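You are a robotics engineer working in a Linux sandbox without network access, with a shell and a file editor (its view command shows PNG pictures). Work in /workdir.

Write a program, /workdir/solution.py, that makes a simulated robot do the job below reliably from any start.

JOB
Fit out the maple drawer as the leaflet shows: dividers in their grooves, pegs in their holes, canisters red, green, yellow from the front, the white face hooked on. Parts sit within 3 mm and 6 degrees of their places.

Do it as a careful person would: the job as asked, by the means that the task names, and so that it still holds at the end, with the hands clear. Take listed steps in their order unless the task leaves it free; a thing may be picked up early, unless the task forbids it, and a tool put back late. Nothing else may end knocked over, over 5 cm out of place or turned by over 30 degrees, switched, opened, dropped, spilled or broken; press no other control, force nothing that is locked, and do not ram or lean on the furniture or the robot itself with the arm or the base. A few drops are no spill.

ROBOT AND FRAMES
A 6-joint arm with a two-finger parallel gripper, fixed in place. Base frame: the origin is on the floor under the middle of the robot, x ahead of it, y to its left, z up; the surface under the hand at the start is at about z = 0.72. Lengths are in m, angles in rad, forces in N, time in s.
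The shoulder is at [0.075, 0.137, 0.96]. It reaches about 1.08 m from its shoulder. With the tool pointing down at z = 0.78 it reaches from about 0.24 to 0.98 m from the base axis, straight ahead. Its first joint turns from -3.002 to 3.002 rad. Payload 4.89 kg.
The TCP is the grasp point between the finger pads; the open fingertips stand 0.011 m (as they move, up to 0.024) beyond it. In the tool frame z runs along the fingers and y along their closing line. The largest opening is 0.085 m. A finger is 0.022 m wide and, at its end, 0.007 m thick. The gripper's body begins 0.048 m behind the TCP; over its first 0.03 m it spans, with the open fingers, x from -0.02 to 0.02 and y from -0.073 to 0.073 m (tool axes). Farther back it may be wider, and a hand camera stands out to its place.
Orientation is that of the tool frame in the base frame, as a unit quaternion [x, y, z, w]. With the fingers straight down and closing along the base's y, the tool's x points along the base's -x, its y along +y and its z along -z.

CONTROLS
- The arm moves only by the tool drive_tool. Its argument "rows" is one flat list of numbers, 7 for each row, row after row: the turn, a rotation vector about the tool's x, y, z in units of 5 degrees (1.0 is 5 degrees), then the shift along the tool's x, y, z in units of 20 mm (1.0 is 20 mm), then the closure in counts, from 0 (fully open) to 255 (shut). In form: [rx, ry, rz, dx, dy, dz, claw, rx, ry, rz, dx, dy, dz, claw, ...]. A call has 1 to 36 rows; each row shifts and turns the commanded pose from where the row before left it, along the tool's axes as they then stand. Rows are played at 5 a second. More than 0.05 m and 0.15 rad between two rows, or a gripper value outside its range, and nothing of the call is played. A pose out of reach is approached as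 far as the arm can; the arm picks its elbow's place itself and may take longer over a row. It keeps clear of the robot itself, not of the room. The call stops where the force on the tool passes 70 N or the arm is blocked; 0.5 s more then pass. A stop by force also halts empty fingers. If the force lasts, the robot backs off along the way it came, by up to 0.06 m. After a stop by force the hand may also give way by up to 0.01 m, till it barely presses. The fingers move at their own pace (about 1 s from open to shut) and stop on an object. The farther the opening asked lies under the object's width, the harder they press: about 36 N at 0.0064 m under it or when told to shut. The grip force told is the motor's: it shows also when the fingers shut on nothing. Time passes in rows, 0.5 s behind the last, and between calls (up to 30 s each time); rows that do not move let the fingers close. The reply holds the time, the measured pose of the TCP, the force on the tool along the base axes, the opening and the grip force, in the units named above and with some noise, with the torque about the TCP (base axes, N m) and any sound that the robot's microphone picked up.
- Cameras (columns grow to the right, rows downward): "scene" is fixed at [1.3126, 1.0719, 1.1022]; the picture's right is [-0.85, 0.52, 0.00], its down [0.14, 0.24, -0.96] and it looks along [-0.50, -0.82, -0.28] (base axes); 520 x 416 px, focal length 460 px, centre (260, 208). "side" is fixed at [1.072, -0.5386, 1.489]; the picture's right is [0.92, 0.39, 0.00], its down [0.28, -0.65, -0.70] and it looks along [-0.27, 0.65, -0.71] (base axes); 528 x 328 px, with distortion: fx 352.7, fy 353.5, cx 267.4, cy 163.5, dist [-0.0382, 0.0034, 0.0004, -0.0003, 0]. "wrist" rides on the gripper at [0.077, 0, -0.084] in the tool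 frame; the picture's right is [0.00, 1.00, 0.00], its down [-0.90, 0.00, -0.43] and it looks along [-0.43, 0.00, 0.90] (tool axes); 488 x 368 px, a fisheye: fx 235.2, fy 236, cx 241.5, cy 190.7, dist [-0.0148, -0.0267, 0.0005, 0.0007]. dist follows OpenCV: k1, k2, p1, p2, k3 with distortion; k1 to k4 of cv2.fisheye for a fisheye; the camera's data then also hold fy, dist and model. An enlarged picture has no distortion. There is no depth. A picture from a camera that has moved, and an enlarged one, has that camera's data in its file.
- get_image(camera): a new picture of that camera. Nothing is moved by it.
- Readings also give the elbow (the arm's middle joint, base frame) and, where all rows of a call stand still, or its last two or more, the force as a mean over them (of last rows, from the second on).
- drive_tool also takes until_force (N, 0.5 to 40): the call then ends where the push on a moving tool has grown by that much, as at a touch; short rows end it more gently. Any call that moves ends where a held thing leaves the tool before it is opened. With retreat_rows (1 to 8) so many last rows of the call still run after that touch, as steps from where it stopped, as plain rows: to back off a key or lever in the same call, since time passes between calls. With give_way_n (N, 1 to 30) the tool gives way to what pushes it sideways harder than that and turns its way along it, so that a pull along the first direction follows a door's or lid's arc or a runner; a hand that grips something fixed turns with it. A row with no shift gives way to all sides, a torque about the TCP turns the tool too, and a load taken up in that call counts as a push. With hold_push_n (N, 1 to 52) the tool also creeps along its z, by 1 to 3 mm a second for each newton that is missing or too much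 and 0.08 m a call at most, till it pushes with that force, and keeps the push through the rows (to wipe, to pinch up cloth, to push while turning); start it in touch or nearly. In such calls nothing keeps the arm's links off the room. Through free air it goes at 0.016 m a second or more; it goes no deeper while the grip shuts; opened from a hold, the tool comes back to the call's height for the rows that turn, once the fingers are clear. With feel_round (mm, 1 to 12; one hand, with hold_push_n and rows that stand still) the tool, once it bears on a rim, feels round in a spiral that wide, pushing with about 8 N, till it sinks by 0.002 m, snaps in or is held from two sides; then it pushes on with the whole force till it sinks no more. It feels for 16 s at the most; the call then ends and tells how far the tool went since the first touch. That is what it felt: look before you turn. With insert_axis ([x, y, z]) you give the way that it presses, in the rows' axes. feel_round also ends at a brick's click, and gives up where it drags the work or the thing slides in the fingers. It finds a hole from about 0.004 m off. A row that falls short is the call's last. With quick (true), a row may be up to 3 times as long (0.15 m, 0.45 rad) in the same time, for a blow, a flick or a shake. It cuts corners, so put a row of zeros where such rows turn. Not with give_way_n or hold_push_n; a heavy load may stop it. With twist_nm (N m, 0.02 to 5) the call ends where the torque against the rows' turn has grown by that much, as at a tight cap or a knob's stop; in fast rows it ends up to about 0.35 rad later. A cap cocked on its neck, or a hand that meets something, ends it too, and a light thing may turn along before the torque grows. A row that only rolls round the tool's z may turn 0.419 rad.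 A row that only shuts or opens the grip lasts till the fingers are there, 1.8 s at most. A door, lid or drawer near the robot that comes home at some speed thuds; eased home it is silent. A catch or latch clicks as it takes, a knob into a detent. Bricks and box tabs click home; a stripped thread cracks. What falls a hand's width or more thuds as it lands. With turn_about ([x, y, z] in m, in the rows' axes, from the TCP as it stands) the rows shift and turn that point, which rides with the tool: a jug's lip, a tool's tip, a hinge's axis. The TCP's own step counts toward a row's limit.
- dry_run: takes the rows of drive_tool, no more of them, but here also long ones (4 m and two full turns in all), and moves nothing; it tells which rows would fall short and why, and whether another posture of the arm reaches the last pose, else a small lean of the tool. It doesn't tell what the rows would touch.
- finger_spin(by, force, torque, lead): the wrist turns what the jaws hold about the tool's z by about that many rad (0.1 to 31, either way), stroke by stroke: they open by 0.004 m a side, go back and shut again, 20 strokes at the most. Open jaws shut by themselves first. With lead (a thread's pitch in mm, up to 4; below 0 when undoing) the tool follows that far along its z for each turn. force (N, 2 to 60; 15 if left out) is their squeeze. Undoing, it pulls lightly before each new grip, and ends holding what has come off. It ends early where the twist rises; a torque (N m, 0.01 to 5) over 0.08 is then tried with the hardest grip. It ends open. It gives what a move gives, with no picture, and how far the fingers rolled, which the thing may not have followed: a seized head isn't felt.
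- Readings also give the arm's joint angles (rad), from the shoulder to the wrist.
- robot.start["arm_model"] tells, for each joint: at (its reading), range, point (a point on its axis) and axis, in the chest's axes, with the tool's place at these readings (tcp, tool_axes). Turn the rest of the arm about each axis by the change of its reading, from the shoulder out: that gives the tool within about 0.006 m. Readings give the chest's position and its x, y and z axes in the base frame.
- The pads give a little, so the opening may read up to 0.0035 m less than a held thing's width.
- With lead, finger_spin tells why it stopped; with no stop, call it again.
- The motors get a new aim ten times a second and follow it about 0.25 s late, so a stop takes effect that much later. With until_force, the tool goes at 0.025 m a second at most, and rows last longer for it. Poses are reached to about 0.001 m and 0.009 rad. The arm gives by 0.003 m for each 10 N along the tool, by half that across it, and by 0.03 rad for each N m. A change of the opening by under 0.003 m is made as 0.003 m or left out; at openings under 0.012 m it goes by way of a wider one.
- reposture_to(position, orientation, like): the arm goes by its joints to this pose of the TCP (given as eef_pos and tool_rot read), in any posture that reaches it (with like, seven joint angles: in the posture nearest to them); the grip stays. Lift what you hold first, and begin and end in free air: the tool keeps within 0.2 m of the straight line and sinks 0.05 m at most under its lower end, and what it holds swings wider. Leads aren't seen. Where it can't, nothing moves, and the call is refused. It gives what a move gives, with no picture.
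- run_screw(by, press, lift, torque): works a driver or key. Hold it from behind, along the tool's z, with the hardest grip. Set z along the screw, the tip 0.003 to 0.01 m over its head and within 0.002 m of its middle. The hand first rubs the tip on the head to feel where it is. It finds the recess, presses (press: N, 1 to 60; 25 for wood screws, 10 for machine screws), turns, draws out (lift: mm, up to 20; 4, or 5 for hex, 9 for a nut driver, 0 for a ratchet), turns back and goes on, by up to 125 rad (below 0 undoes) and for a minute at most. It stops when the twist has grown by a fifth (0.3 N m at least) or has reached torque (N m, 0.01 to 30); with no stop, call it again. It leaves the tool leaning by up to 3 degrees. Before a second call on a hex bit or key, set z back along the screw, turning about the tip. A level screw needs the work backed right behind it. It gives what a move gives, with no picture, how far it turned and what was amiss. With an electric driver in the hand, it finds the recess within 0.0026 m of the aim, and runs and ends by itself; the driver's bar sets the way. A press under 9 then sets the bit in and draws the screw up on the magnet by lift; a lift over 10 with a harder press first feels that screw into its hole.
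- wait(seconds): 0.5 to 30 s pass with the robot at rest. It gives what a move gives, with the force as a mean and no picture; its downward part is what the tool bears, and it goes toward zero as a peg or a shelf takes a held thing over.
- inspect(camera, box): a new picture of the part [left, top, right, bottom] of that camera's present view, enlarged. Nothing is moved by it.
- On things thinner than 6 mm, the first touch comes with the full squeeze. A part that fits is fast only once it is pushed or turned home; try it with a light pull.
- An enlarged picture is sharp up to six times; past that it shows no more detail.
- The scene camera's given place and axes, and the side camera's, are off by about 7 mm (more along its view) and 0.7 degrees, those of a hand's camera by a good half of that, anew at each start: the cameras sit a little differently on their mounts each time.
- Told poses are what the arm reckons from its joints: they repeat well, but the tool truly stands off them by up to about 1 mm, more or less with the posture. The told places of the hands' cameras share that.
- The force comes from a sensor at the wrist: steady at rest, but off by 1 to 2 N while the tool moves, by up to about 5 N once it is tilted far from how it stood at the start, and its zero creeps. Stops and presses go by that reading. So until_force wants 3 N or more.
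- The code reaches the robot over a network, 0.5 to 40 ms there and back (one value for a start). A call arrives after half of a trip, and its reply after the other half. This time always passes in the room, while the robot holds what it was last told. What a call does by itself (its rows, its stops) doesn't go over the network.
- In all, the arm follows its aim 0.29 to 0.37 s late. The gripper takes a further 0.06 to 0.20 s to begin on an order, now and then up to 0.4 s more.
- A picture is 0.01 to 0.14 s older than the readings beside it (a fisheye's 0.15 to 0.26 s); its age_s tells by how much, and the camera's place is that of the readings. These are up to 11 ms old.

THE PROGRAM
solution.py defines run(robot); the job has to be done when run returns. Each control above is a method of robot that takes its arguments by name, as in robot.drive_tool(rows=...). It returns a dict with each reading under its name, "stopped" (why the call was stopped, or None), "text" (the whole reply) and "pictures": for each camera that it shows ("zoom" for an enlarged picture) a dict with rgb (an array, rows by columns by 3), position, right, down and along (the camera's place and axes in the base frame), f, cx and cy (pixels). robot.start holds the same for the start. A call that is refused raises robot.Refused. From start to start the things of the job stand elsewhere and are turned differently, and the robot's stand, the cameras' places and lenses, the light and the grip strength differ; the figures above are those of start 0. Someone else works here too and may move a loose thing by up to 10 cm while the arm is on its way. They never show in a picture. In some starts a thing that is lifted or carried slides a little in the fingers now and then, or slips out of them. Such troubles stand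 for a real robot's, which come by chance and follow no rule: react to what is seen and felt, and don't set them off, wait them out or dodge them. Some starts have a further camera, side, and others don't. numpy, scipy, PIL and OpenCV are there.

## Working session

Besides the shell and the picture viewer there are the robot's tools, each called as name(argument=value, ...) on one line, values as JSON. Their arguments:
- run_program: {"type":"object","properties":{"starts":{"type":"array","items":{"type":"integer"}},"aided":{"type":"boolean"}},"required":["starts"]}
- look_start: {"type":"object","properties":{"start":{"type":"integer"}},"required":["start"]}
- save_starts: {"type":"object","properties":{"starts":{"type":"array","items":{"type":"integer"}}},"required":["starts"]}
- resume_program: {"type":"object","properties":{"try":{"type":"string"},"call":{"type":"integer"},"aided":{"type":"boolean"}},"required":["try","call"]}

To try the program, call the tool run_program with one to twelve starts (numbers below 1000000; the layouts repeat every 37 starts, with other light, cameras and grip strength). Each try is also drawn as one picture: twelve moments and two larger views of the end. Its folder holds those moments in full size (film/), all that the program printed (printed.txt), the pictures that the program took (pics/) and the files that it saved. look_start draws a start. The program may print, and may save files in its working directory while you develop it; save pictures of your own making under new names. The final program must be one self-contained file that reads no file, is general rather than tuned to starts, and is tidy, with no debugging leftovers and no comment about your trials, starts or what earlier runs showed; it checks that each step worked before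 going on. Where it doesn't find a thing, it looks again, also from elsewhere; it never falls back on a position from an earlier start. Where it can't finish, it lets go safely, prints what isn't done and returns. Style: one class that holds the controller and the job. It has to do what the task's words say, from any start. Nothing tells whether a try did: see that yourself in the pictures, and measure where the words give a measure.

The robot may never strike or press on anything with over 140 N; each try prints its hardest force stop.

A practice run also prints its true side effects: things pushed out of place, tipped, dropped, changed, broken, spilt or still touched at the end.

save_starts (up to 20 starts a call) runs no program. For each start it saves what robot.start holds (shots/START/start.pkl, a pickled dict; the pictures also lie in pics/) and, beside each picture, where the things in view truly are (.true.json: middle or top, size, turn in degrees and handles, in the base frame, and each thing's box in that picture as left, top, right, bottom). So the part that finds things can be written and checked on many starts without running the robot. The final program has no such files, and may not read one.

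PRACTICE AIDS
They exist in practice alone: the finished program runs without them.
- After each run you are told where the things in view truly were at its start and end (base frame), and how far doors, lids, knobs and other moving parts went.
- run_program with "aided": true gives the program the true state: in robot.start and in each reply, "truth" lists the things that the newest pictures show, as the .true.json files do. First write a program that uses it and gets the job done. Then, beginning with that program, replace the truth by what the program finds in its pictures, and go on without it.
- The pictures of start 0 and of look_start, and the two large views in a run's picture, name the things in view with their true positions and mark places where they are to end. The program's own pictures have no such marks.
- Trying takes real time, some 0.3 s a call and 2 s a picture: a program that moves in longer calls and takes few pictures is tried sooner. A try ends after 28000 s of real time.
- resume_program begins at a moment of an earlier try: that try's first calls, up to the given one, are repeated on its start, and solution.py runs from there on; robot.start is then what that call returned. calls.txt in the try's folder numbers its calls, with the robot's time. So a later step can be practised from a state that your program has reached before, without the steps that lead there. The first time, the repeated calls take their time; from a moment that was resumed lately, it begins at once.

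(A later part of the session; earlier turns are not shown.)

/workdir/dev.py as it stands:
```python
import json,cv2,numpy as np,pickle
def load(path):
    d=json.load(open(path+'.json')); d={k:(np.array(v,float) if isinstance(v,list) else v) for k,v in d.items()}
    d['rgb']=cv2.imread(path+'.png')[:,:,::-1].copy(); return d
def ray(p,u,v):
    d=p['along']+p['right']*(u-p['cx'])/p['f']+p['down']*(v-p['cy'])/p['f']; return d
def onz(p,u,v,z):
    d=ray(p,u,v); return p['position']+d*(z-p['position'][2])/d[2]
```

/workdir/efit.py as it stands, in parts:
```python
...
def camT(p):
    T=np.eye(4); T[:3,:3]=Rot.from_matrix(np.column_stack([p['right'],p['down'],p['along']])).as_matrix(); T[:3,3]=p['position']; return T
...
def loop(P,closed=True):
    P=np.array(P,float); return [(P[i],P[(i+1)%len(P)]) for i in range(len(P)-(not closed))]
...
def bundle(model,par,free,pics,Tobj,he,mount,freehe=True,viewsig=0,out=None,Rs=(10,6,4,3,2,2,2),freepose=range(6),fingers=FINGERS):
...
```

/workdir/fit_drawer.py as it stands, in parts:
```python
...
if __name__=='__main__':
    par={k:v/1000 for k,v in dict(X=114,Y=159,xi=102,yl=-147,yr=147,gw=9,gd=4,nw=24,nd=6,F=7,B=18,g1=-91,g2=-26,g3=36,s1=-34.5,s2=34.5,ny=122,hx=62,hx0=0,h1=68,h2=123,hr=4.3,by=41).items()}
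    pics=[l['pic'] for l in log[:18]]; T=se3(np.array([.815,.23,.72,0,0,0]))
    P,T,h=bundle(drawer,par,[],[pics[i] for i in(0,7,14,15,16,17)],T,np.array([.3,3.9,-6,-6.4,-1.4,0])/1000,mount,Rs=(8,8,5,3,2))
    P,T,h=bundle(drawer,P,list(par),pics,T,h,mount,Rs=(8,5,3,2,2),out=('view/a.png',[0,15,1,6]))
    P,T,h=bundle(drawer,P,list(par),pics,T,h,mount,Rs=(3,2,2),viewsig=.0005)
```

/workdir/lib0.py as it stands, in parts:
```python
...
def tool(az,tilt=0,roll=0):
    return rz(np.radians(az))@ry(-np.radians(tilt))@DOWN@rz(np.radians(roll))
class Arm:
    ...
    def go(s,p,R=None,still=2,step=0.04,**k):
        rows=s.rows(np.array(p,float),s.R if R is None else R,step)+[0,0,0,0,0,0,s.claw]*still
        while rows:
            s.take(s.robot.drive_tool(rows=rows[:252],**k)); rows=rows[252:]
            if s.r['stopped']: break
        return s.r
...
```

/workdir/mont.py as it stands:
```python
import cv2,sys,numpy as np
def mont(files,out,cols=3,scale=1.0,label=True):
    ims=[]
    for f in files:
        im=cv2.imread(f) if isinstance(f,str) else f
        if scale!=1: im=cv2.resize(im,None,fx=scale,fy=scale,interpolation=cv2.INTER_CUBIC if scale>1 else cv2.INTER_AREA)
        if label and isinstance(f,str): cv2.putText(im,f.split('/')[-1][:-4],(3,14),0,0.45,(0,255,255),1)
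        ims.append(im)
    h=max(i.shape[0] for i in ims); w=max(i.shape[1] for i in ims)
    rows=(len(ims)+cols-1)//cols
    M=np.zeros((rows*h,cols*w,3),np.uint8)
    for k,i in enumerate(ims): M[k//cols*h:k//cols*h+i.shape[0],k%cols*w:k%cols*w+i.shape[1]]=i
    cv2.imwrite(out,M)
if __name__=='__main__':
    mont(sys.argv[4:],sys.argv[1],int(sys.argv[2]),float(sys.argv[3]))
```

View /workdir/view/a.png

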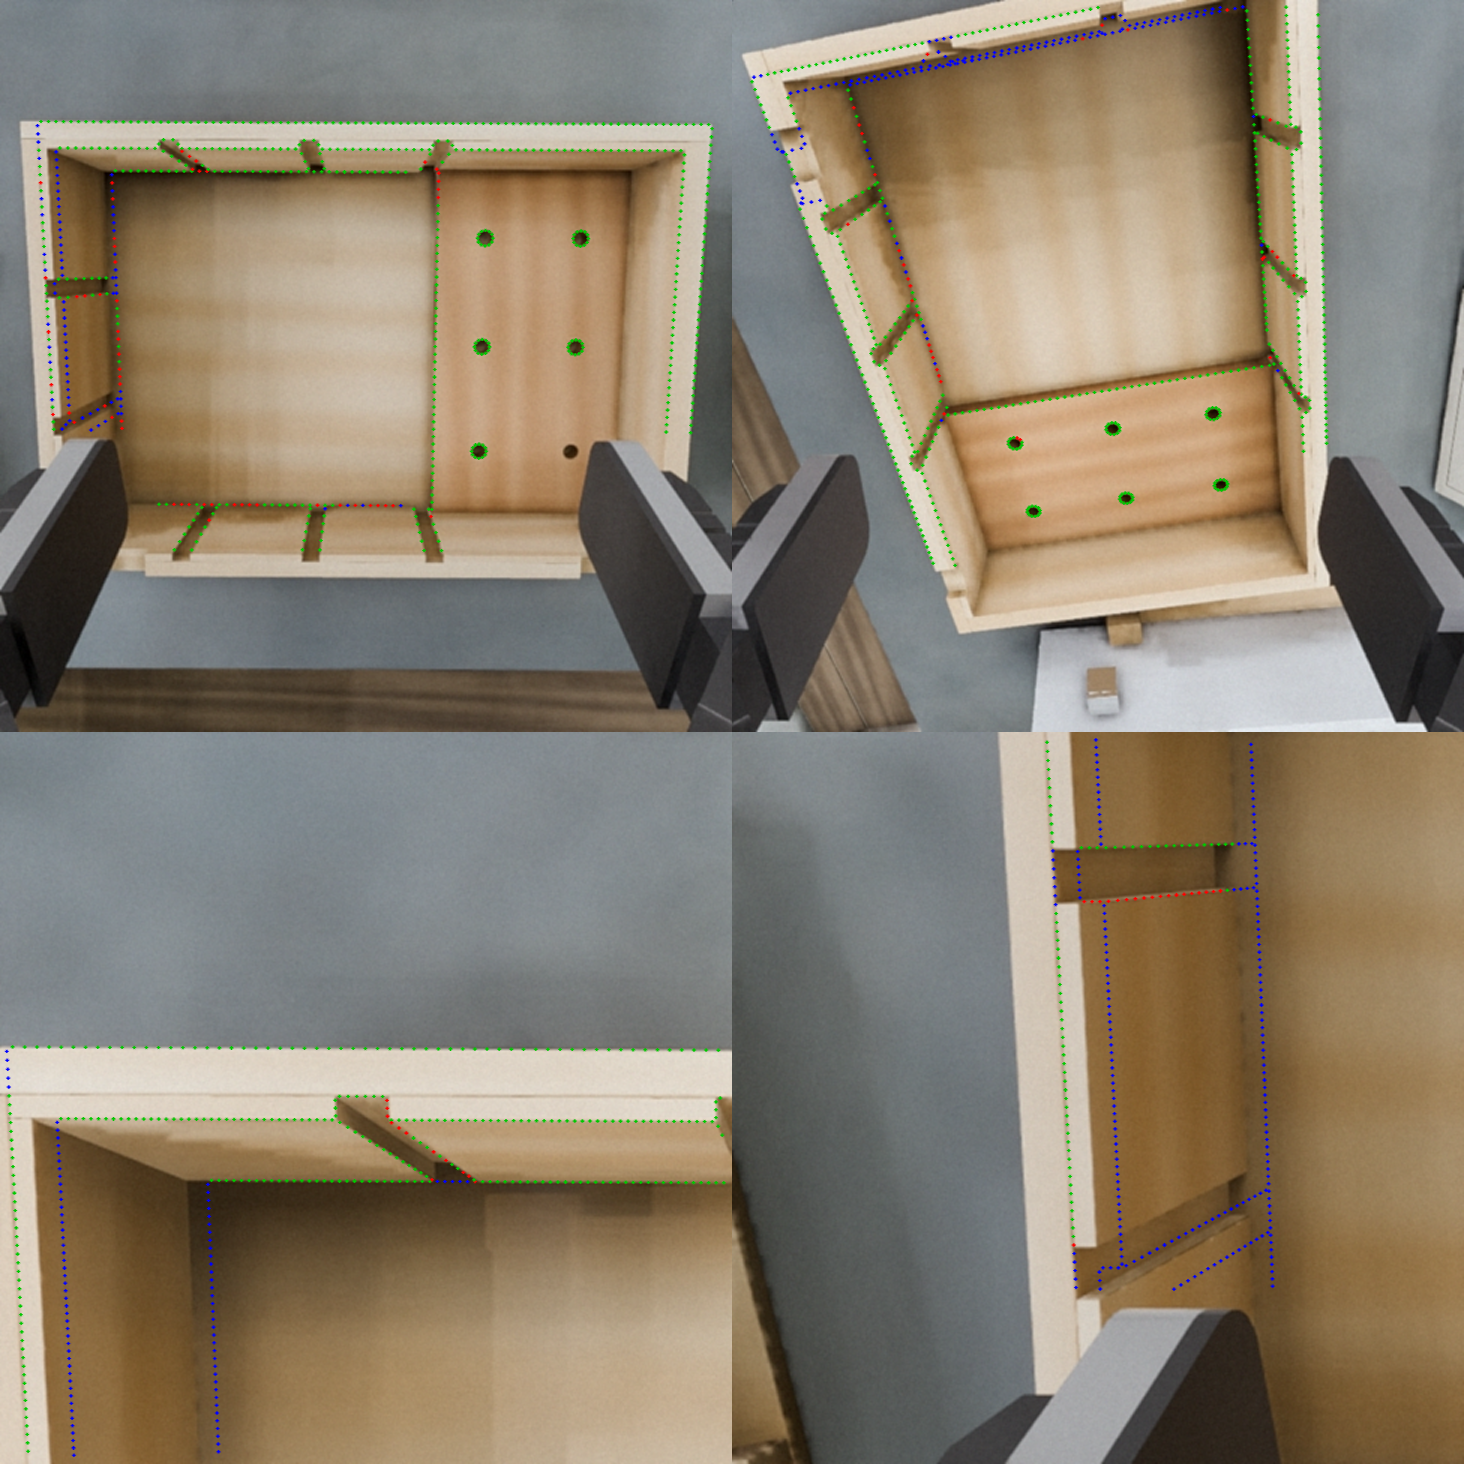

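```bash
cd /workdir; python3 - <<'E'
s=open('fit_drawer.py').read()
s=s.replace("X=114,Y=159,xi=102,yl=-147,yr=147,gw=9,gd=4,nw=24,nd=6,F=7,B=18,g1=-91,g2=-26,g3=36,s1=-34.5,s2=34.5,ny=122,hx=62,hx0=0,h1=68,h2=123,hr=4.3,by=41","X=114,Y=165,xi=102,yl=-153,yr=153,gw=9.2,gd=4,nw=22,nd=6,F=7,B=18,g1=-94.5,g2=-27.2,g3=37,s1=-34.5,s2=34.5,ny=124,hx=63,hx0=0,h1=70.2,h2=125.3,hr=4.4,by=42.6")
s=s.replace(".815,.23,.72",".817,.23,.7205")
s=s.replace("    P,T,h=bundle(drawer,P,list(par),pics,T,h,mount,Rs=(3,2,2),viewsig=.0005)","    P['X']=.114; P,T,h=bundle(drawer,P,list(par)[1:],pics,T,h,mount,Rs=(3,2,2),viewsig=.0005)")
open('fit_drawer.py','w').write(s)
E
python3 fit_drawer.py
```

```text
rms 0.194 inl 0.91 n 4094
{}
pose [0.8173 0.23   0.721 ] [ 0.01 -0.2  -0.16] he [ 0.26  4.18 -6.77 -5.81 -1.16 -2.53] sd [0.36 0.2  0.17 0.5  1.05 1.75]
rms 0.182 inl 0.89 n 6744
{'X': (114.06, 0.26), 'Y': (165.08, 0.38), 'xi': (101.84, 0.24), 'yl': (-152.92, 0.35), 'yr': (152.64, 0.38), 'gw': (9.3, 0.05), 'gd': (4.04, 0.05), 'nw': (22.3, 0.24), 'nd': (6.02, 0.43), 'F': (6.92, 0.19), 'B': (18.72, 0.21), 'g1': (-94.33, 0.22), 'g2': (-27.05, 0.12), 'g3': (37.05, 0.11), 's1': (-34.53, 0.1), 's2': (34.64, 0.11), 'ny': (124.41, 0.32), 'hx': (63.2, 0.16), 'hx0': (-0.04, 0.07), 'h1': (70.32, 0.19), 'h2': (125.33, 0.3), 'hr': (4.37, 0.04), 'by': (42.7, 0.12)}
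pose [0.8172 0.2298 0.7205] [-0.05 -0.17 -0.67] he [ 1.69  3.53 -6.31 -7.28 -5.44  5.05] sd [0.24 0.16 0.71 0.43 0.7  1.08]
rms 0.156 inl 0.92 n 6745
{'Y': (164.88, 0.05), 'xi': (101.78, 0.02), 'yl': (-152.8, 0.06), 'yr': (152.64, 0.11), 'gw': (9.34, 0.04), 'gd': (4.04, 0.04), 'nw': (22.33, 0.22), 'nd': (6.07, 0.42), 'F': (7.03, 0.09), 'B': (18.94, 0.18), 'g1': (-94.28, 0.06), 'g2': (-26.99, 0.09), 'g3': (37.02, 0.06), 's1': (-34.53, 0.05), 's2': (34.62, 0.07), 'ny': (124.17, 0.12), 'hx': (63.03, 0.07), 'hx0': (0.13, 0.07), 'h1': (70.19, 0.1), 'h2': (125.16, 0.11), 'hr': (4.36, 0.04), 'by': (42.62, 0.06)}
pose [0.8171 0.2299 0.7207] [ 0.03 -0.09 -0.3 ] he [ 0.33  3.92 -6.32 -6.41 -1.49 -0.42] sd [0.53 0.71 1.52 0.61 1.57 3.29]
[[ 0.12 -0.09  0.08 -0.19 -0.13  0.24]
 [ 0.13  0.    0.11  0.1   0.26 -0.02]
 [ 0.04  0.03  0.16 -0.33 -0.46  0.64]
 [-0.2   0.08 -0.29  0.21  0.12 -0.06]
 [-0.02 -0.05  0.08 -0.15  0.16 -0.15]
 [-0.09  0.04 -0.14  0.38  0.13 -0.77]]
```

```bash
cd /workdir; cat > fit_rest.py <<'E'
from dev import *; from efit import *
log=pickle.load(open('runs/006_start0/log.pkl','rb'))
T=np.eye(4); T[:3,:3]=log[0]['R']; T[:3,3]=log[0]['p']; mount=np.linalg.inv(T)@camT(log[0]['pic'])
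for l in log: l['pic']['group']=tuple(l['p'])
pics=[l['pic'] for l in log]; he=np.array([.33,3.92,-6.3,-6.4,-1.5,-.4])/1000
def boxe(lo,hi):
    (a,b,c),(d,e,f)=lo,hi
    return loop([(a,b,f),(d,b,f),(d,e,f),(a,e,f)])+loop([(a,b,c),(d,b,c),(d,e,c),(a,e,c)])+[((x,y,c),(x,y,f)) for x in(a,d) for y in(b,e)]
def face(P):
    L,t,H=P['L'],P['t'],P['H']; B=[((-L,0,0),(L,t,H))]
    E=boxe(*B[0])
    for s in(-1,1):
        c=s*P['hx']; w=P['hw']/2; top=((c-w,-P['hd'],P['hz']-P['ht']),(c+w,0,P['hz'])); lip=((c-w,-P['hd'],P['hb']),(c+w,-P['hd']+P['ht'],P['hz']))
        B+=[top,lip]
        E+=loop([(c-w,0,P['hz']),(c-w,-P['hd'],P['hz']),(c+w,-P['hd'],P['hz']),(c+w,0,P['hz'])])
        for x in(c-w,c+w): E+=loop([(x,-P['hd'],P['hz']),(x,-P['hd'],P['hb']),(x,-P['hd']+P['ht'],P['hb']),(x,-P['hd']+P['ht'],P['hz']-P['ht']),(x,0,P['hz']-P['ht'])],False)
        E+=[((c-w,-P['hd'],P['hb']),(c+w,-P['hd'],P['hb']))]
    return E,B,[0]*len(E)
par={k:v/1000 for k,v in dict(L=170,t=16,H=90,hx=124,hw=20,hd=16,hz=70,ht=2.5,hb=50).items()}
for k,(u,v,z) in [(23,(41,260,.816)),(23,(434,270,.816)),(23,(427,282,.816)),(24,(255,231,.796)),(24,(377,238,.796)),(24,(222,309,.796)),(27,(168,130,.796)),(27,(270,136,.796)),(27,(262,276,.796))]:
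    p=dict(pics[k]); C=camT(p)@se3(he); p.update(position=C[:3,3],right=C[:3,0],down=C[:3,1],along=C[:3,2]); print(k,onz(p,u,v,z).round(4))
T=se3(np.array([.7295,.4855,.726,0,0,np.radians(-2.7)]))
P,T,h=bundle(face,par,[],pics[23:29:3],T,he,mount,freehe=False,Rs=(10,8,5,3,2))
P,T,h=bundle(face,P,list(par),pics[23:29],T,he,mount,freehe=False,Rs=(12,8,5,3,2),out=('view/a.png',[0,1,4,5]),freepose=[0,1,2,3,5])
E
python3 fit_rest.py
```

```text
23 [0.9092 0.484  0.816 ]
23 [0.5572 0.4987 0.816 ]
23 [0.5563 0.5152 0.816 ]
24 [0.6138 0.4802 0.796 ]
24 [0.5933 0.4818 0.796 ]
24 [0.6142 0.4978 0.796 ]
27 [0.5955 0.4785 0.796 ]
27 [0.5963 0.4951 0.796 ]
27 [0.6167 0.4939 0.796 ]
rms 0.194 inl 0.55 n 488
{}
pose [0.731  0.4868 0.7292] [ 0.76 -0.6  -3.72] he [ 0.33  3.92 -6.3  -6.4  -1.5  -0.4 ] sd [0. 0. 0. 0. 0. 0.]
rms 0.244 inl 0.66 n 1351
{'L': (174.63, 0.12), 't': (18.81, 0.07), 'H': (91.99, 0.16), 'hx': (124.54, 0.03), 'hw': (19.82, 0.05), 'hd': (16.77, 0.05), 'hz': (75.86, 0.16), 'ht': (4.24, 0.11), 'hb': (52.5, 0.16)}
pose [0.7317 0.4871 0.7249] [ 0.94 -0.6  -4.04] he [ 0.33  3.92 -6.3  -6.4  -1.5  -0.4 ] sd [0. 0. 0. 0. 0. 0.]
```

View /workdir/view/a.png

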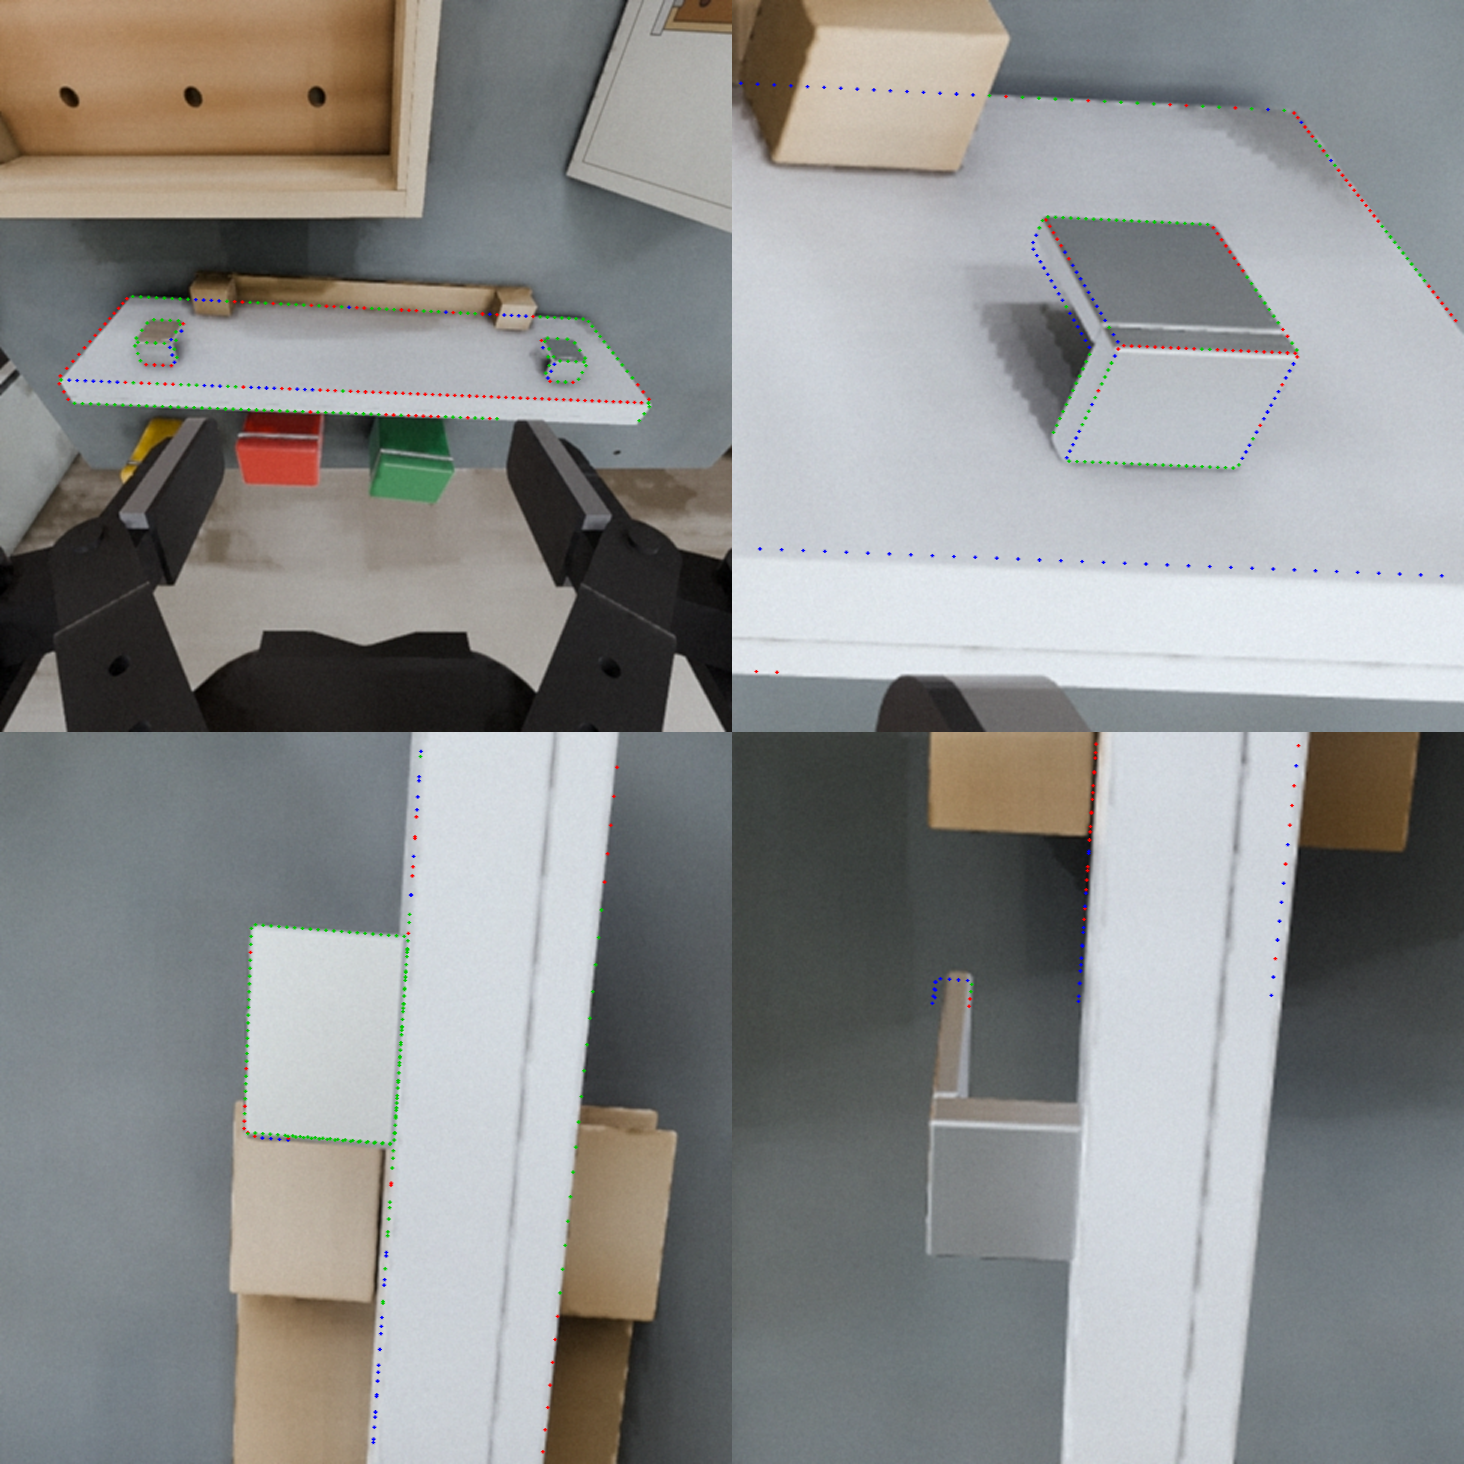

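```bash
cd /workdir; python3 - <<'E'
s=open('fit_rest.py').read()
s=s[:s.index("par={k")]
open('fit_rest.py','w').write(s)
E
cat > f2.py <<'E'
from fit_rest import *
par={k:v/1000 for k,v in dict(L=174.5,t=18,H=90,hx=124.3,hw=20,hd=16.5,hz=74,ht=3,hb=51).items()}
T=se3(np.array([.7317,.4865,.7267,0,0,np.radians(-3.3)]))
P,T,h=bundle(face,par,[],pics[23:29:3],T,he,mount,freehe=False,Rs=(8,5,3,2),freepose=[0,1,5],viewsig=.001)
P,T,h=bundle(face,P,list(par),pics[23:29],T,he,mount,freehe=False,Rs=(8,6,5,3,2),out=('view/a.png',[0,1,3,5]),freepose=[0,1,5],viewsig=.001,fingers=FINGERS[2:])
# dividers
def rack(P):
    E=[];B=[];pol=[]
    for i in range(5):
        L=P['L'] if i<3 else P['S']; y=-P['sp']*i+P['y%d'%i]; x=P['x%d'%i]; t=P['t']/2; H=.045
        if i==1:
            xs=[-L,-P['n']-P['nw']/2,-P['n']+P['nw']/2,P['n']-P['nw']/2,P['n']+P['nw']/2,L]
            for a,b in zip(xs[::2],xs[1::2]):
                e=boxe((x+a,y-t,0),(x+b,y+t,H)); E+=e[:4]+e[8:]; pol+=[0]*8; B+=[((x+a,y-t,0),(x+b,y+t,H))]
            B+=[((x-L,y-t,0),(x+L,y+t,H/2))]
        else:
            e=boxe((x-L,y-t,0),(x+L,y+t,H)); E+=e[:4]+e[8:]; pol+=[0]*8; B+=[((x-L,y-t,0),(x+L,y+t,H))]
    return E,B,pol
par={k:v/1000 for k,v in dict(L=103.5,S=61,sp=40,t=8,n=34.6,nw=9.3,**{c+str(i):0 for c in 'xy' for i in range(5)}).items()}
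T=se3(np.array([.874,-.043,.7267,0,0,np.radians(10)]))
P,T,h=bundle(rack,par,[],pics[18:20],T,he,mount,freehe=False,Rs=(6,5,3,2),freepose=[0,1,5],viewsig=.001)
P,T,h=bundle(rack,P,['L','S','t','n','nw']+[c+str(i) for c in 'xy' for i in range(1,5)],pics[18:22],T,he,mount,freehe=False,Rs=(4,3,2),freepose=[0,1,2,5],viewsig=.0005,out=('view/b.png',[0,1,2,3]))
E
python3 f2.py
```

```text
rms 0.212 inl 0.71 n 487
{}
pose [0.7312 0.4874 0.7267] [-0.   -0.   -3.61] he [ 0.33  3.92 -6.3  -6.4  -1.5  -0.4 ] sd [0. 0. 0. 0. 0. 0.]
[[-0.21  0.16  0.56 -0.29  1.22  0.24]
 [ 0.39  0.02  0.29  0.    0.65  0.74]]
rms 0.192 inl 0.82 n 1403
{'L': (172.7, 0.46), 't': (18.45, 0.09), 'H': (90.64, 0.31), 'hx': (124.08, 0.35), 'hw': (19.89, 0.08), 'hd': (16.79, 0.06), 'hz': (73.72, 0.24), 'ht': (3.67, 0.17), 'hb': (50.85, 0.18)}
pose [0.7309 0.486  0.7267] [-0.   -0.   -3.68] he [ 0.33  3.92 -6.3  -6.4  -1.5  -0.4 ] sd [0. 0. 0. 0. 0. 0.]
[[-0.51  0.79 -0.58  0.06 -0.57 -0.3 ]
 [ 0.46  0.09  0.67  0.21  0.94  0.72]]
rms 0.215 inl 0.83 n 1258
{}
pose [ 0.872  -0.0452  0.7267] [-0.    0.    9.85] he [ 0.33  3.92 -6.3  -6.4  -1.5  -0.4 ] sd [0. 0. 0. 0. 0. 0.]
[[-1.16 -1.48  4.64  1.26 -1.01 -0.16]
 [ 1.42 -0.74  4.21  1.34  1.17  0.04]]
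rms 0.182 inl 0.91 n 2462
{'L': (105.09, 0.62), 'S': (62.15, 0.38), 't': (7.96, 0.05), 'n': (34.73, 0.21), 'nw': (9.66, 0.15), 'x1': (-0.02, 0.29), 'x2': (0.02, 0.35), 'x3': (-0.15, 0.3), 'x4': (-0.19, 0.31), 'y1': (-0.78, 0.23), 'y2': (-1.7, 0.46), 'y3': (-2.46, 0.7), 'y4': (-3.31, 0.94)}
pose [ 0.8736 -0.0425  0.7273] [-0.   -0.    9.88] he [ 0.33  3.92 -6.3  -6.4  -1.5  -0.4 ] sd [0. 0. 0. 0. 0. 0.]
[[-0.25  0.12 -0.3  -0.2  -0.42 -0.25]
 [ 0.03  0.08  0.39 -0.21  0.69  0.51]]
```

View /workdir/view/b.png

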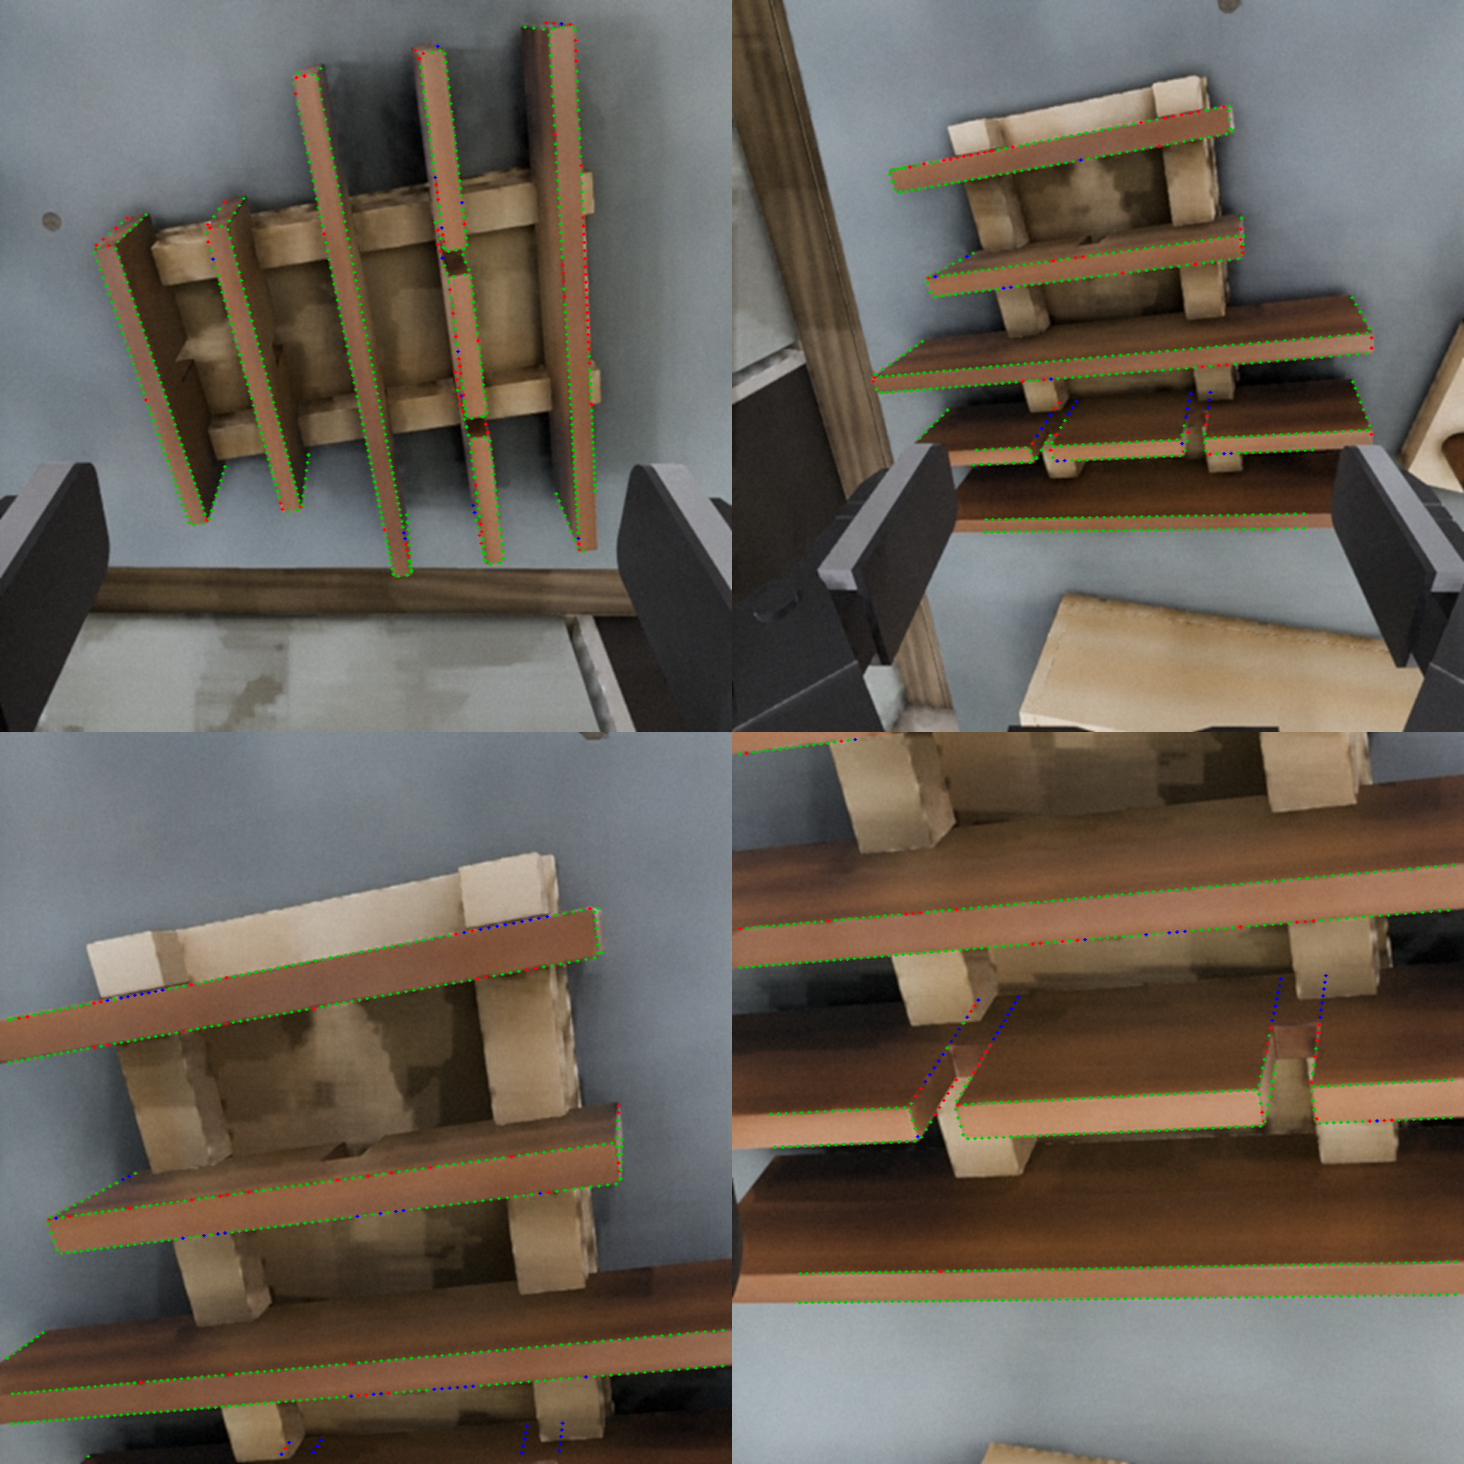

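```bash
cd /workdir; cat lib0.py > solution.py; cat >> solution.py <<'E'
def run(robot):
    import pickle
    A=Arm(robot); log=[]; truth={}
    def note(r):
        for t in r.get('truth',[]): truth[(t['name'],tuple(t['centre']))]=t
    def shot(box):
        r=robot.inspect(camera='wrist',box=box); note(r); log.append(dict(p=A.p,R=A.R,pic=r['pictures']['zoom']))
    note(robot.start)
    A.go([A.p[0],A.p[1],1.12]); A.go([.5,.15,1.2],tool(0)); shot([70,30,414,260])
    A.go([.8,.18,1.12]); shot([90,30,394,260])
    A.go([.72,-.15,1.05]); shot([100,40,384,260])
    A.go([.7,.42,1.05],tool(25,5)); shot([90,40,394,260])
    pickle.dump((log,list(truth.values())),open('log.pkl','wb'))
E
```

```text
(no output)
```

run_program(starts=[0,34,37,7], aided=true)

```text
start 0: the program ran to its end; ended at 13 s after 9 calls; force stops 0; side effects: none; picture: runs/007_start0/film.png
truly, at the start (base frame, m): long notched divider middle [0.879, -0.083, 0.748], turned 100.0 degrees; long plain divider middle [0.872, -0.043, 0.748], turned 100.0 degrees; long plain divider middle [0.886, -0.122, 0.748], turned 100.0 degrees; short notched divider middle [0.9, -0.201, 0.748], turned 100.0 degrees; short notched divider middle [0.893, -0.161, 0.748], turned 100.0 degrees; walnut cup peg middle [0.712, -0.188, 0.759], turned 81.0 degrees; walnut cup peg middle [0.665, -0.181, 0.759], turned 81.0 degrees; walnut cup peg middle [0.721, -0.134, 0.759], turned 81.0 degrees; walnut cup peg middle [0.673, -0.126, 0.759], turned 81.0 degrees; walnut cup peg middle [0.729, -0.08, 0.759], turned 81.0 degrees; walnut cup peg middle [0.682, -0.072, 0.759], turned 81.0 degrees; red canister middle [0.799, 0.6, 0.754], turned 86.0 degrees; green canister middle [0.691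, 0.625, 0.754], turned 79.0 degrees; yellow canister middle [0.906, 0.64, 0.754], turned 80.0 degrees; white drawer face middle [0.73, 0.5, 0.771], turned 177.0 degrees; leaflet middle [0.501, 0.19, 0.853], turned 87.0 degrees
truly, at the end (base frame, m): long notched divider middle [0.879, -0.083, 0.748], turned 100.0 degrees; long plain divider middle [0.872, -0.043, 0.748], turned 100.0 degrees; long plain divider middle [0.886, -0.122, 0.748], turned 100.0 degrees; short notched divider middle [0.9, -0.201, 0.748], turned 100.0 degrees; short notched divider middle [0.893, -0.161, 0.748], turned 100.0 degrees; walnut cup peg middle [0.712, -0.188, 0.759], turned 81.0 degrees; walnut cup peg middle [0.665, -0.181, 0.759], turned 81.0 degrees; walnut cup peg middle [0.721, -0.134, 0.759], turned 81.0 degrees; walnut cup peg middle [0.673, -0.126, 0.759], turned 81.0 degrees; walnut cup peg middle [0.729, -0.08, 0.759], turned 81.0 degrees; walnut cup peg middle [0.682, -0.072, 0.759], turned 81.0 degrees; red canister middle [0.799, 0.6, 0.754], turned 86.0 degrees; green canister middle [0.691, 0.625, 0.754], turned 79.0 degrees; yellow canister middle [0.906, 0.64, 0.754], turned 80.0 degrees; white drawer face middle [0.73, 0.5, 0.771], turned 177.0 degrees; drawer front rest middle [0.73, 0.496, 0.733], turned 87.0 degrees

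start 34: the program ran to its end; ended at 13 s after 9 calls; force stops 0; side effects: none; picture: runs/007_start34/film.png
truly, at the start (base frame, m): long notched divider middle [0.933, -0.151, 0.748], turned 88.0 degrees; long plain divider middle [0.934, -0.111, 0.748], turned 88.0 degrees; long plain divider middle [0.932, -0.191, 0.748], turned 88.0 degrees; short notched divider middle [0.93, -0.271, 0.748], turned 88.0 degrees; short notched divider middle [0.931, -0.231, 0.748], turned 88.0 degrees; walnut cup peg middle [0.645, -0.227, 0.759], turned 65.0 degrees; walnut cup peg middle [0.601, -0.207, 0.759], turned 65.0 degrees; walnut cup peg middle [0.668, -0.177, 0.759], turned 65.0 degrees; walnut cup peg middle [0.624, -0.157, 0.759], turned 65.0 degrees; walnut cup peg middle [0.691, -0.127, 0.759], turned 65.0 degrees; walnut cup peg middle [0.647, -0.107, 0.759], turned 65.0 degrees; red canister middle [0.865, 0.521, 0.754], turned 105.0 degrees; green canister middle [0.777, 0.454, 0.754], turned -12.0 degrees; yellow canister middle [0.996, 0.494, 0.754], turned 74.0 degrees; white drawer face middle [0.862, 0.347, 0.771], turned -179.0 degrees; leaflet middle [0.545, 0.153, 0.853], turned 94.0 degrees
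truly, at the end (base frame, m): long notched divider middle [0.933, -0.151, 0.748], turned 88.0 degrees; long plain divider middle [0.934, -0.111, 0.748], turned 88.0 degrees; long plain divider middle [0.932, -0.191, 0.748], turned 88.0 degrees; short notched divider middle [0.93, -0.271, 0.748], turned 88.0 degrees; short notched divider middle [0.931, -0.231, 0.748], turned 88.0 degrees; walnut cup peg middle [0.645, -0.227, 0.759], turned 65.0 degrees; walnut cup peg middle [0.601, -0.207, 0.759], turned 65.0 degrees; walnut cup peg middle [0.668, -0.177, 0.759], turned 65.0 degrees; walnut cup peg middle [0.624, -0.157, 0.759], turned 65.0 degrees; walnut cup peg middle [0.691, -0.127, 0.759], turned 65.0 degrees; walnut cup peg middle [0.647, -0.107, 0.759], turned 65.0 degrees; red canister middle [0.865, 0.521, 0.754], turned 105.0 degrees; green canister middle [0.777, 0.454, 0.754], turned -12.0 degrees; yellow canister middle [0.996, 0.494, 0.754], turned 74.0 degrees; white drawer face middle [0.862, 0.347, 0.771], turned -179.0 degrees; drawer front rest middle [0.862, 0.343, 0.733], turned 91.0 degrees

start 37: the program ran to its end; ended at 15 s after 9 calls; force stops 0; side effects: none; picture: runs/007_start37/film.png
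truly, at the start (base frame, m): long notched divider middle [0.879, -0.083, 0.748], turned 100.0 degrees; long plain divider middle [0.872, -0.043, 0.748], turned 100.0 degrees; long plain divider middle [0.886, -0.122, 0.748], turned 100.0 degrees; short notched divider middle [0.9, -0.201, 0.748], turned 100.0 degrees; short notched divider middle [0.893, -0.161, 0.748], turned 100.0 degrees; walnut cup peg middle [0.712, -0.188, 0.759], turned 81.0 degrees; walnut cup peg middle [0.665, -0.181, 0.759], turned 81.0 degrees; walnut cup peg middle [0.721, -0.134, 0.759], turned 81.0 degrees; walnut cup peg middle [0.673, -0.126, 0.759], turned 81.0 degrees; walnut cup peg middle [0.729, -0.079, 0.759], turned 81.0 degrees; walnut cup peg middle [0.682, -0.072, 0.759], turned 81.0 degrees; red canister middle [0.799, 0.601, 0.754], turned 86.0 degrees; green canister middle [0.691, 0.625, 0.754], turned 79.0 degrees; yellow canister middle [0.906, 0.64, 0.754], turned 80.0 degrees; white drawer face middle [0.73, 0.5, 0.771], turned 177.0 degrees; white tube bulb middle [0.695, -0.41, 0.775], turned 90.0 degrees
truly, at the end (base frame, m): long notched divider middle [0.879, -0.083, 0.748], turned 100.0 degrees; long plain divider middle [0.872, -0.043, 0.748], turned 100.0 degrees; long plain divider middle [0.886, -0.122, 0.748], turned 100.0 degrees; short notched divider middle [0.9, -0.201, 0.748], turned 100.0 degrees; short notched divider middle [0.893, -0.161, 0.748], turned 100.0 degrees; walnut cup peg middle [0.712, -0.188, 0.759], turned 81.0 degrees; walnut cup peg middle [0.665, -0.181, 0.759], turned 81.0 degrees; walnut cup peg middle [0.721, -0.134, 0.759], turned 81.0 degrees; walnut cup peg middle [0.673, -0.126, 0.759], turned 81.0 degrees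; walnut cup peg middle [0.729, -0.079, 0.759], turned 81.0 degrees; walnut cup peg middle [0.682, -0.072, 0.759], turned 81.0 degrees; red canister middle [0.799, 0.601, 0.754], turned 86.0 degrees; green canister middle [0.691, 0.625, 0.754], turned 79.0 degrees; yellow canister middle [0.906, 0.64, 0.754], turned 80.0 degrees; white drawer face middle [0.73, 0.5, 0.771], turned 177.0 degrees; drawer front rest middle [0.73, 0.496, 0.733], turned 87.0 degrees

start 7: the program ran to its end; ended at 15 s after 9 calls; force stops 0; side effects: none; picture: runs/007_start7/film.png
truly, at the start (base frame, m): long notched divider middle [0.764, -0.145, 0.748], turned 69.0 degrees; long plain divider middle [0.778, -0.108, 0.748], turned 69.0 degrees; long plain divider middle [0.749, -0.183, 0.748], turned 69.0 degrees; short notched divider middle [0.721, -0.257, 0.748], turned 69.0 degrees; short notched divider middle [0.735, -0.22, 0.748], turned 69.0 degrees; walnut cup peg middle [0.572, -0.222, 0.759], turned 86.0 degrees; walnut cup peg middle [0.524, -0.218, 0.759], turned 86.0 degrees; walnut cup peg middle [0.576, -0.167, 0.759], turned 86.0 degrees; walnut cup peg middle [0.528, -0.164, 0.759], turned 86.0 degrees; walnut cup peg middle [0.58, -0.112, 0.759], turned 86.0 degrees; walnut cup peg middle [0.533, -0.109, 0.759], turned 86.0 degrees; red canister middle [0.713, 0.539, 0.754], turned 71.0 degrees; green canister middle [0.474, 0.507, 0.754], turned -66.0 degrees; yellow canister middle [0.825, 0.514, 0.754], turned 76.0 degrees; white drawer face middle [0.722, 0.377, 0.771], turned -167.0 degrees; white tube bulb middle [0.595, -0.51, 0.775], turned 90.0 degrees
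truly, at the end (base frame, m): long notched divider middle [0.764, -0.145, 0.748], turned 69.0 degrees; long plain divider middle [0.778, -0.108, 0.748], turned 69.0 degrees; long plain divider middle [0.749, -0.183, 0.748], turned 69.0 degrees; short notched divider middle [0.721, -0.257, 0.748], turned 69.0 degrees; short notched divider middle [0.735, -0.22, 0.748], turned 69.0 degrees; walnut cup peg middle [0.572, -0.222, 0.759], turned 86.0 degrees; walnut cup peg middle [0.524, -0.218, 0.759], turned 86.0 degrees; walnut cup peg middle [0.576, -0.167, 0.759], turned 86.0 degrees; walnut cup peg middle [0.528, -0.164, 0.759], turned 86.0 degrees; walnut cup peg middle [0.58, -0.112, 0.759], turned 86.0 degrees; walnut cup peg middle [0.533, -0.109, 0.759], turned 86.0 degrees; red canister middle [0.713, 0.539, 0.754], turned 71.0 degrees; green canister middle [0.474, 0.507, 0.754], turned -66.0 degrees; yellow canister middle [0.825, 0.514, 0.754], turned 76.0 degrees; white drawer face middle [0.722, 0.377, 0.771], turned -167.0 degrees; drawer front rest middle [0.723, 0.372, 0.733], turned 103.0 degrees
```

```bash
cd /workdir; python3 - <<'E'
import pickle
from mont import mont
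ims=[]
for s in [0,34,37,7]:
    log,T=pickle.load(open(f'runs/007_start{s}/log.pkl','rb'))
    seen=set()
    for t in T:
        if t['name'] not in seen and not any(k in t['name'] for k in ['divider','cup peg','canister','face']) or 'rack' in t['name']: seen.add(t['name']); print(s,{k:v for k,v in t.items() if k!='box'})
    if s!=37: ims+=[l['pic']['rgb'][:,:,::-1].copy() for l in log]
mont(ims,'view/a.png',4,1)
E
```

```text
0 {'name': 'leaflet', 'centre': [0.501, 0.19, 0.853], 'size': [0.42, 0.193, 0.265], 'yaw': 87.0, 'tilt': 0, 'foot_top_z': [0.72, 0.985]}
0 {'name': 'maple drawer box', 'centre': [0.815, 0.23, 0.759], 'size': [0.324, 0.224, 0.078], 'yaw': 90.0, 'tilt': 0, 'foot_top_z': [0.72, 0.798]}
0 {'name': 'peg block', 'centre': [0.697, -0.13, 0.728], 'size': [0.156, 0.08, 0.016], 'yaw': 81.0, 'tilt': 0, 'foot_top_z': [0.72, 0.736]}
0 {'name': 'drawer front rest', 'centre': [0.73, 0.496, 0.733], 'size': [0.06, 0.24, 0.026], 'yaw': 87.0, 'tilt': 0, 'foot_top_z': [0.72, 0.746]}
34 {'name': 'leaflet', 'centre': [0.545, 0.153, 0.853], 'size': [0.42, 0.193, 0.265], 'yaw': 94.0, 'tilt': 0, 'foot_top_z': [0.72, 0.985]}
34 {'name': 'maple drawer box', 'centre': [0.865, 0.13, 0.759], 'size': [0.324, 0.224, 0.078], 'yaw': 90.0, 'tilt': 0, 'foot_top_z': [0.72, 0.798]}
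34 {'name': 'peg block', 'centre': [0.646, -0.167, 0.728], 'size': [0.156, 0.08, 0.016], 'yaw': 65.0, 'tilt': 0, 'foot_top_z': [0.72, 0.736]}
34 {'name': 'drawer front rest', 'centre': [0.862, 0.343, 0.733], 'size': [0.06, 0.24, 0.026], 'yaw': 91.0, 'tilt': 0, 'foot_top_z': [0.72, 0.746]}
37 {'name': 'white tube bulb', 'centre': [0.695, -0.41, 0.775], 'size': [0.045, 0.045, 0.103], 'yaw': 90.0, 'tilt': 0, 'foot_top_z': [0.724, 0.827]}
37 {'name': 'leaflet', 'centre': [0.501, 0.19, 0.853], 'size': [0.42, 0.193, 0.265], 'yaw': 87.0, 'tilt': 0, 'foot_top_z': [0.72, 0.985]}
37 {'name': 'maple drawer box', 'centre': [0.815, 0.23, 0.759], 'size': [0.324, 0.224, 0.078], 'yaw': 90.0, 'tilt': 0, 'foot_top_z': [0.72, 0.798]}
37 {'name': 'peg block', 'centre': [0.697, -0.13, 0.728], 'size': [0.156, 0.08, 0.016], 'yaw': 81.0, 'tilt': 0, 'foot_top_z': [0.72, 0.736]}
37 {'name': 'drawer front rest', 'centre': [0.73, 0.496, 0.733], 'size': [0.06, 0.24, 0.026], 'yaw': 87.0, 'tilt': 0, 'foot_top_z': [0.72, 0.746]}
7 {'name': 'white tube bulb', 'centre': [0.595, -0.51, 0.775], 'size': [0.045, 0.045, 0.103], 'yaw': 90.0, 'tilt': 0, 'foot_top_z': [0.724, 0.827]}
7 {'name': 'leaflet', 'centre': [0.374, 0.034, 0.853], 'size': [0.42, 0.193, 0.265], 'yaw': 88.0, 'tilt': 0, 'foot_top_z': [0.72, 0.985]}
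7 {'name': 'maple drawer box', 'centre': [0.715, 0.13, 0.759], 'size': [0.324, 0.224, 0.078], 'yaw': 90.0, 'tilt': 0, 'foot_top_z': [0.72, 0.798]}
7 {'name': 'divider rack', 'centre': [0.749, -0.183, 0.73], 'size': [0.192, 0.104, 0.02], 'yaw': 69.0, 'tilt': 0, 'foot_top_z': [0.72, 0.74]}
7 {'name': 'drawer front rest', 'centre': [0.723, 0.372, 0.733], 'size': [0.06, 0.24, 0.026], 'yaw': 103.0, 'tilt': 0, 'foot_top_z': [0.72, 0.746]}
```

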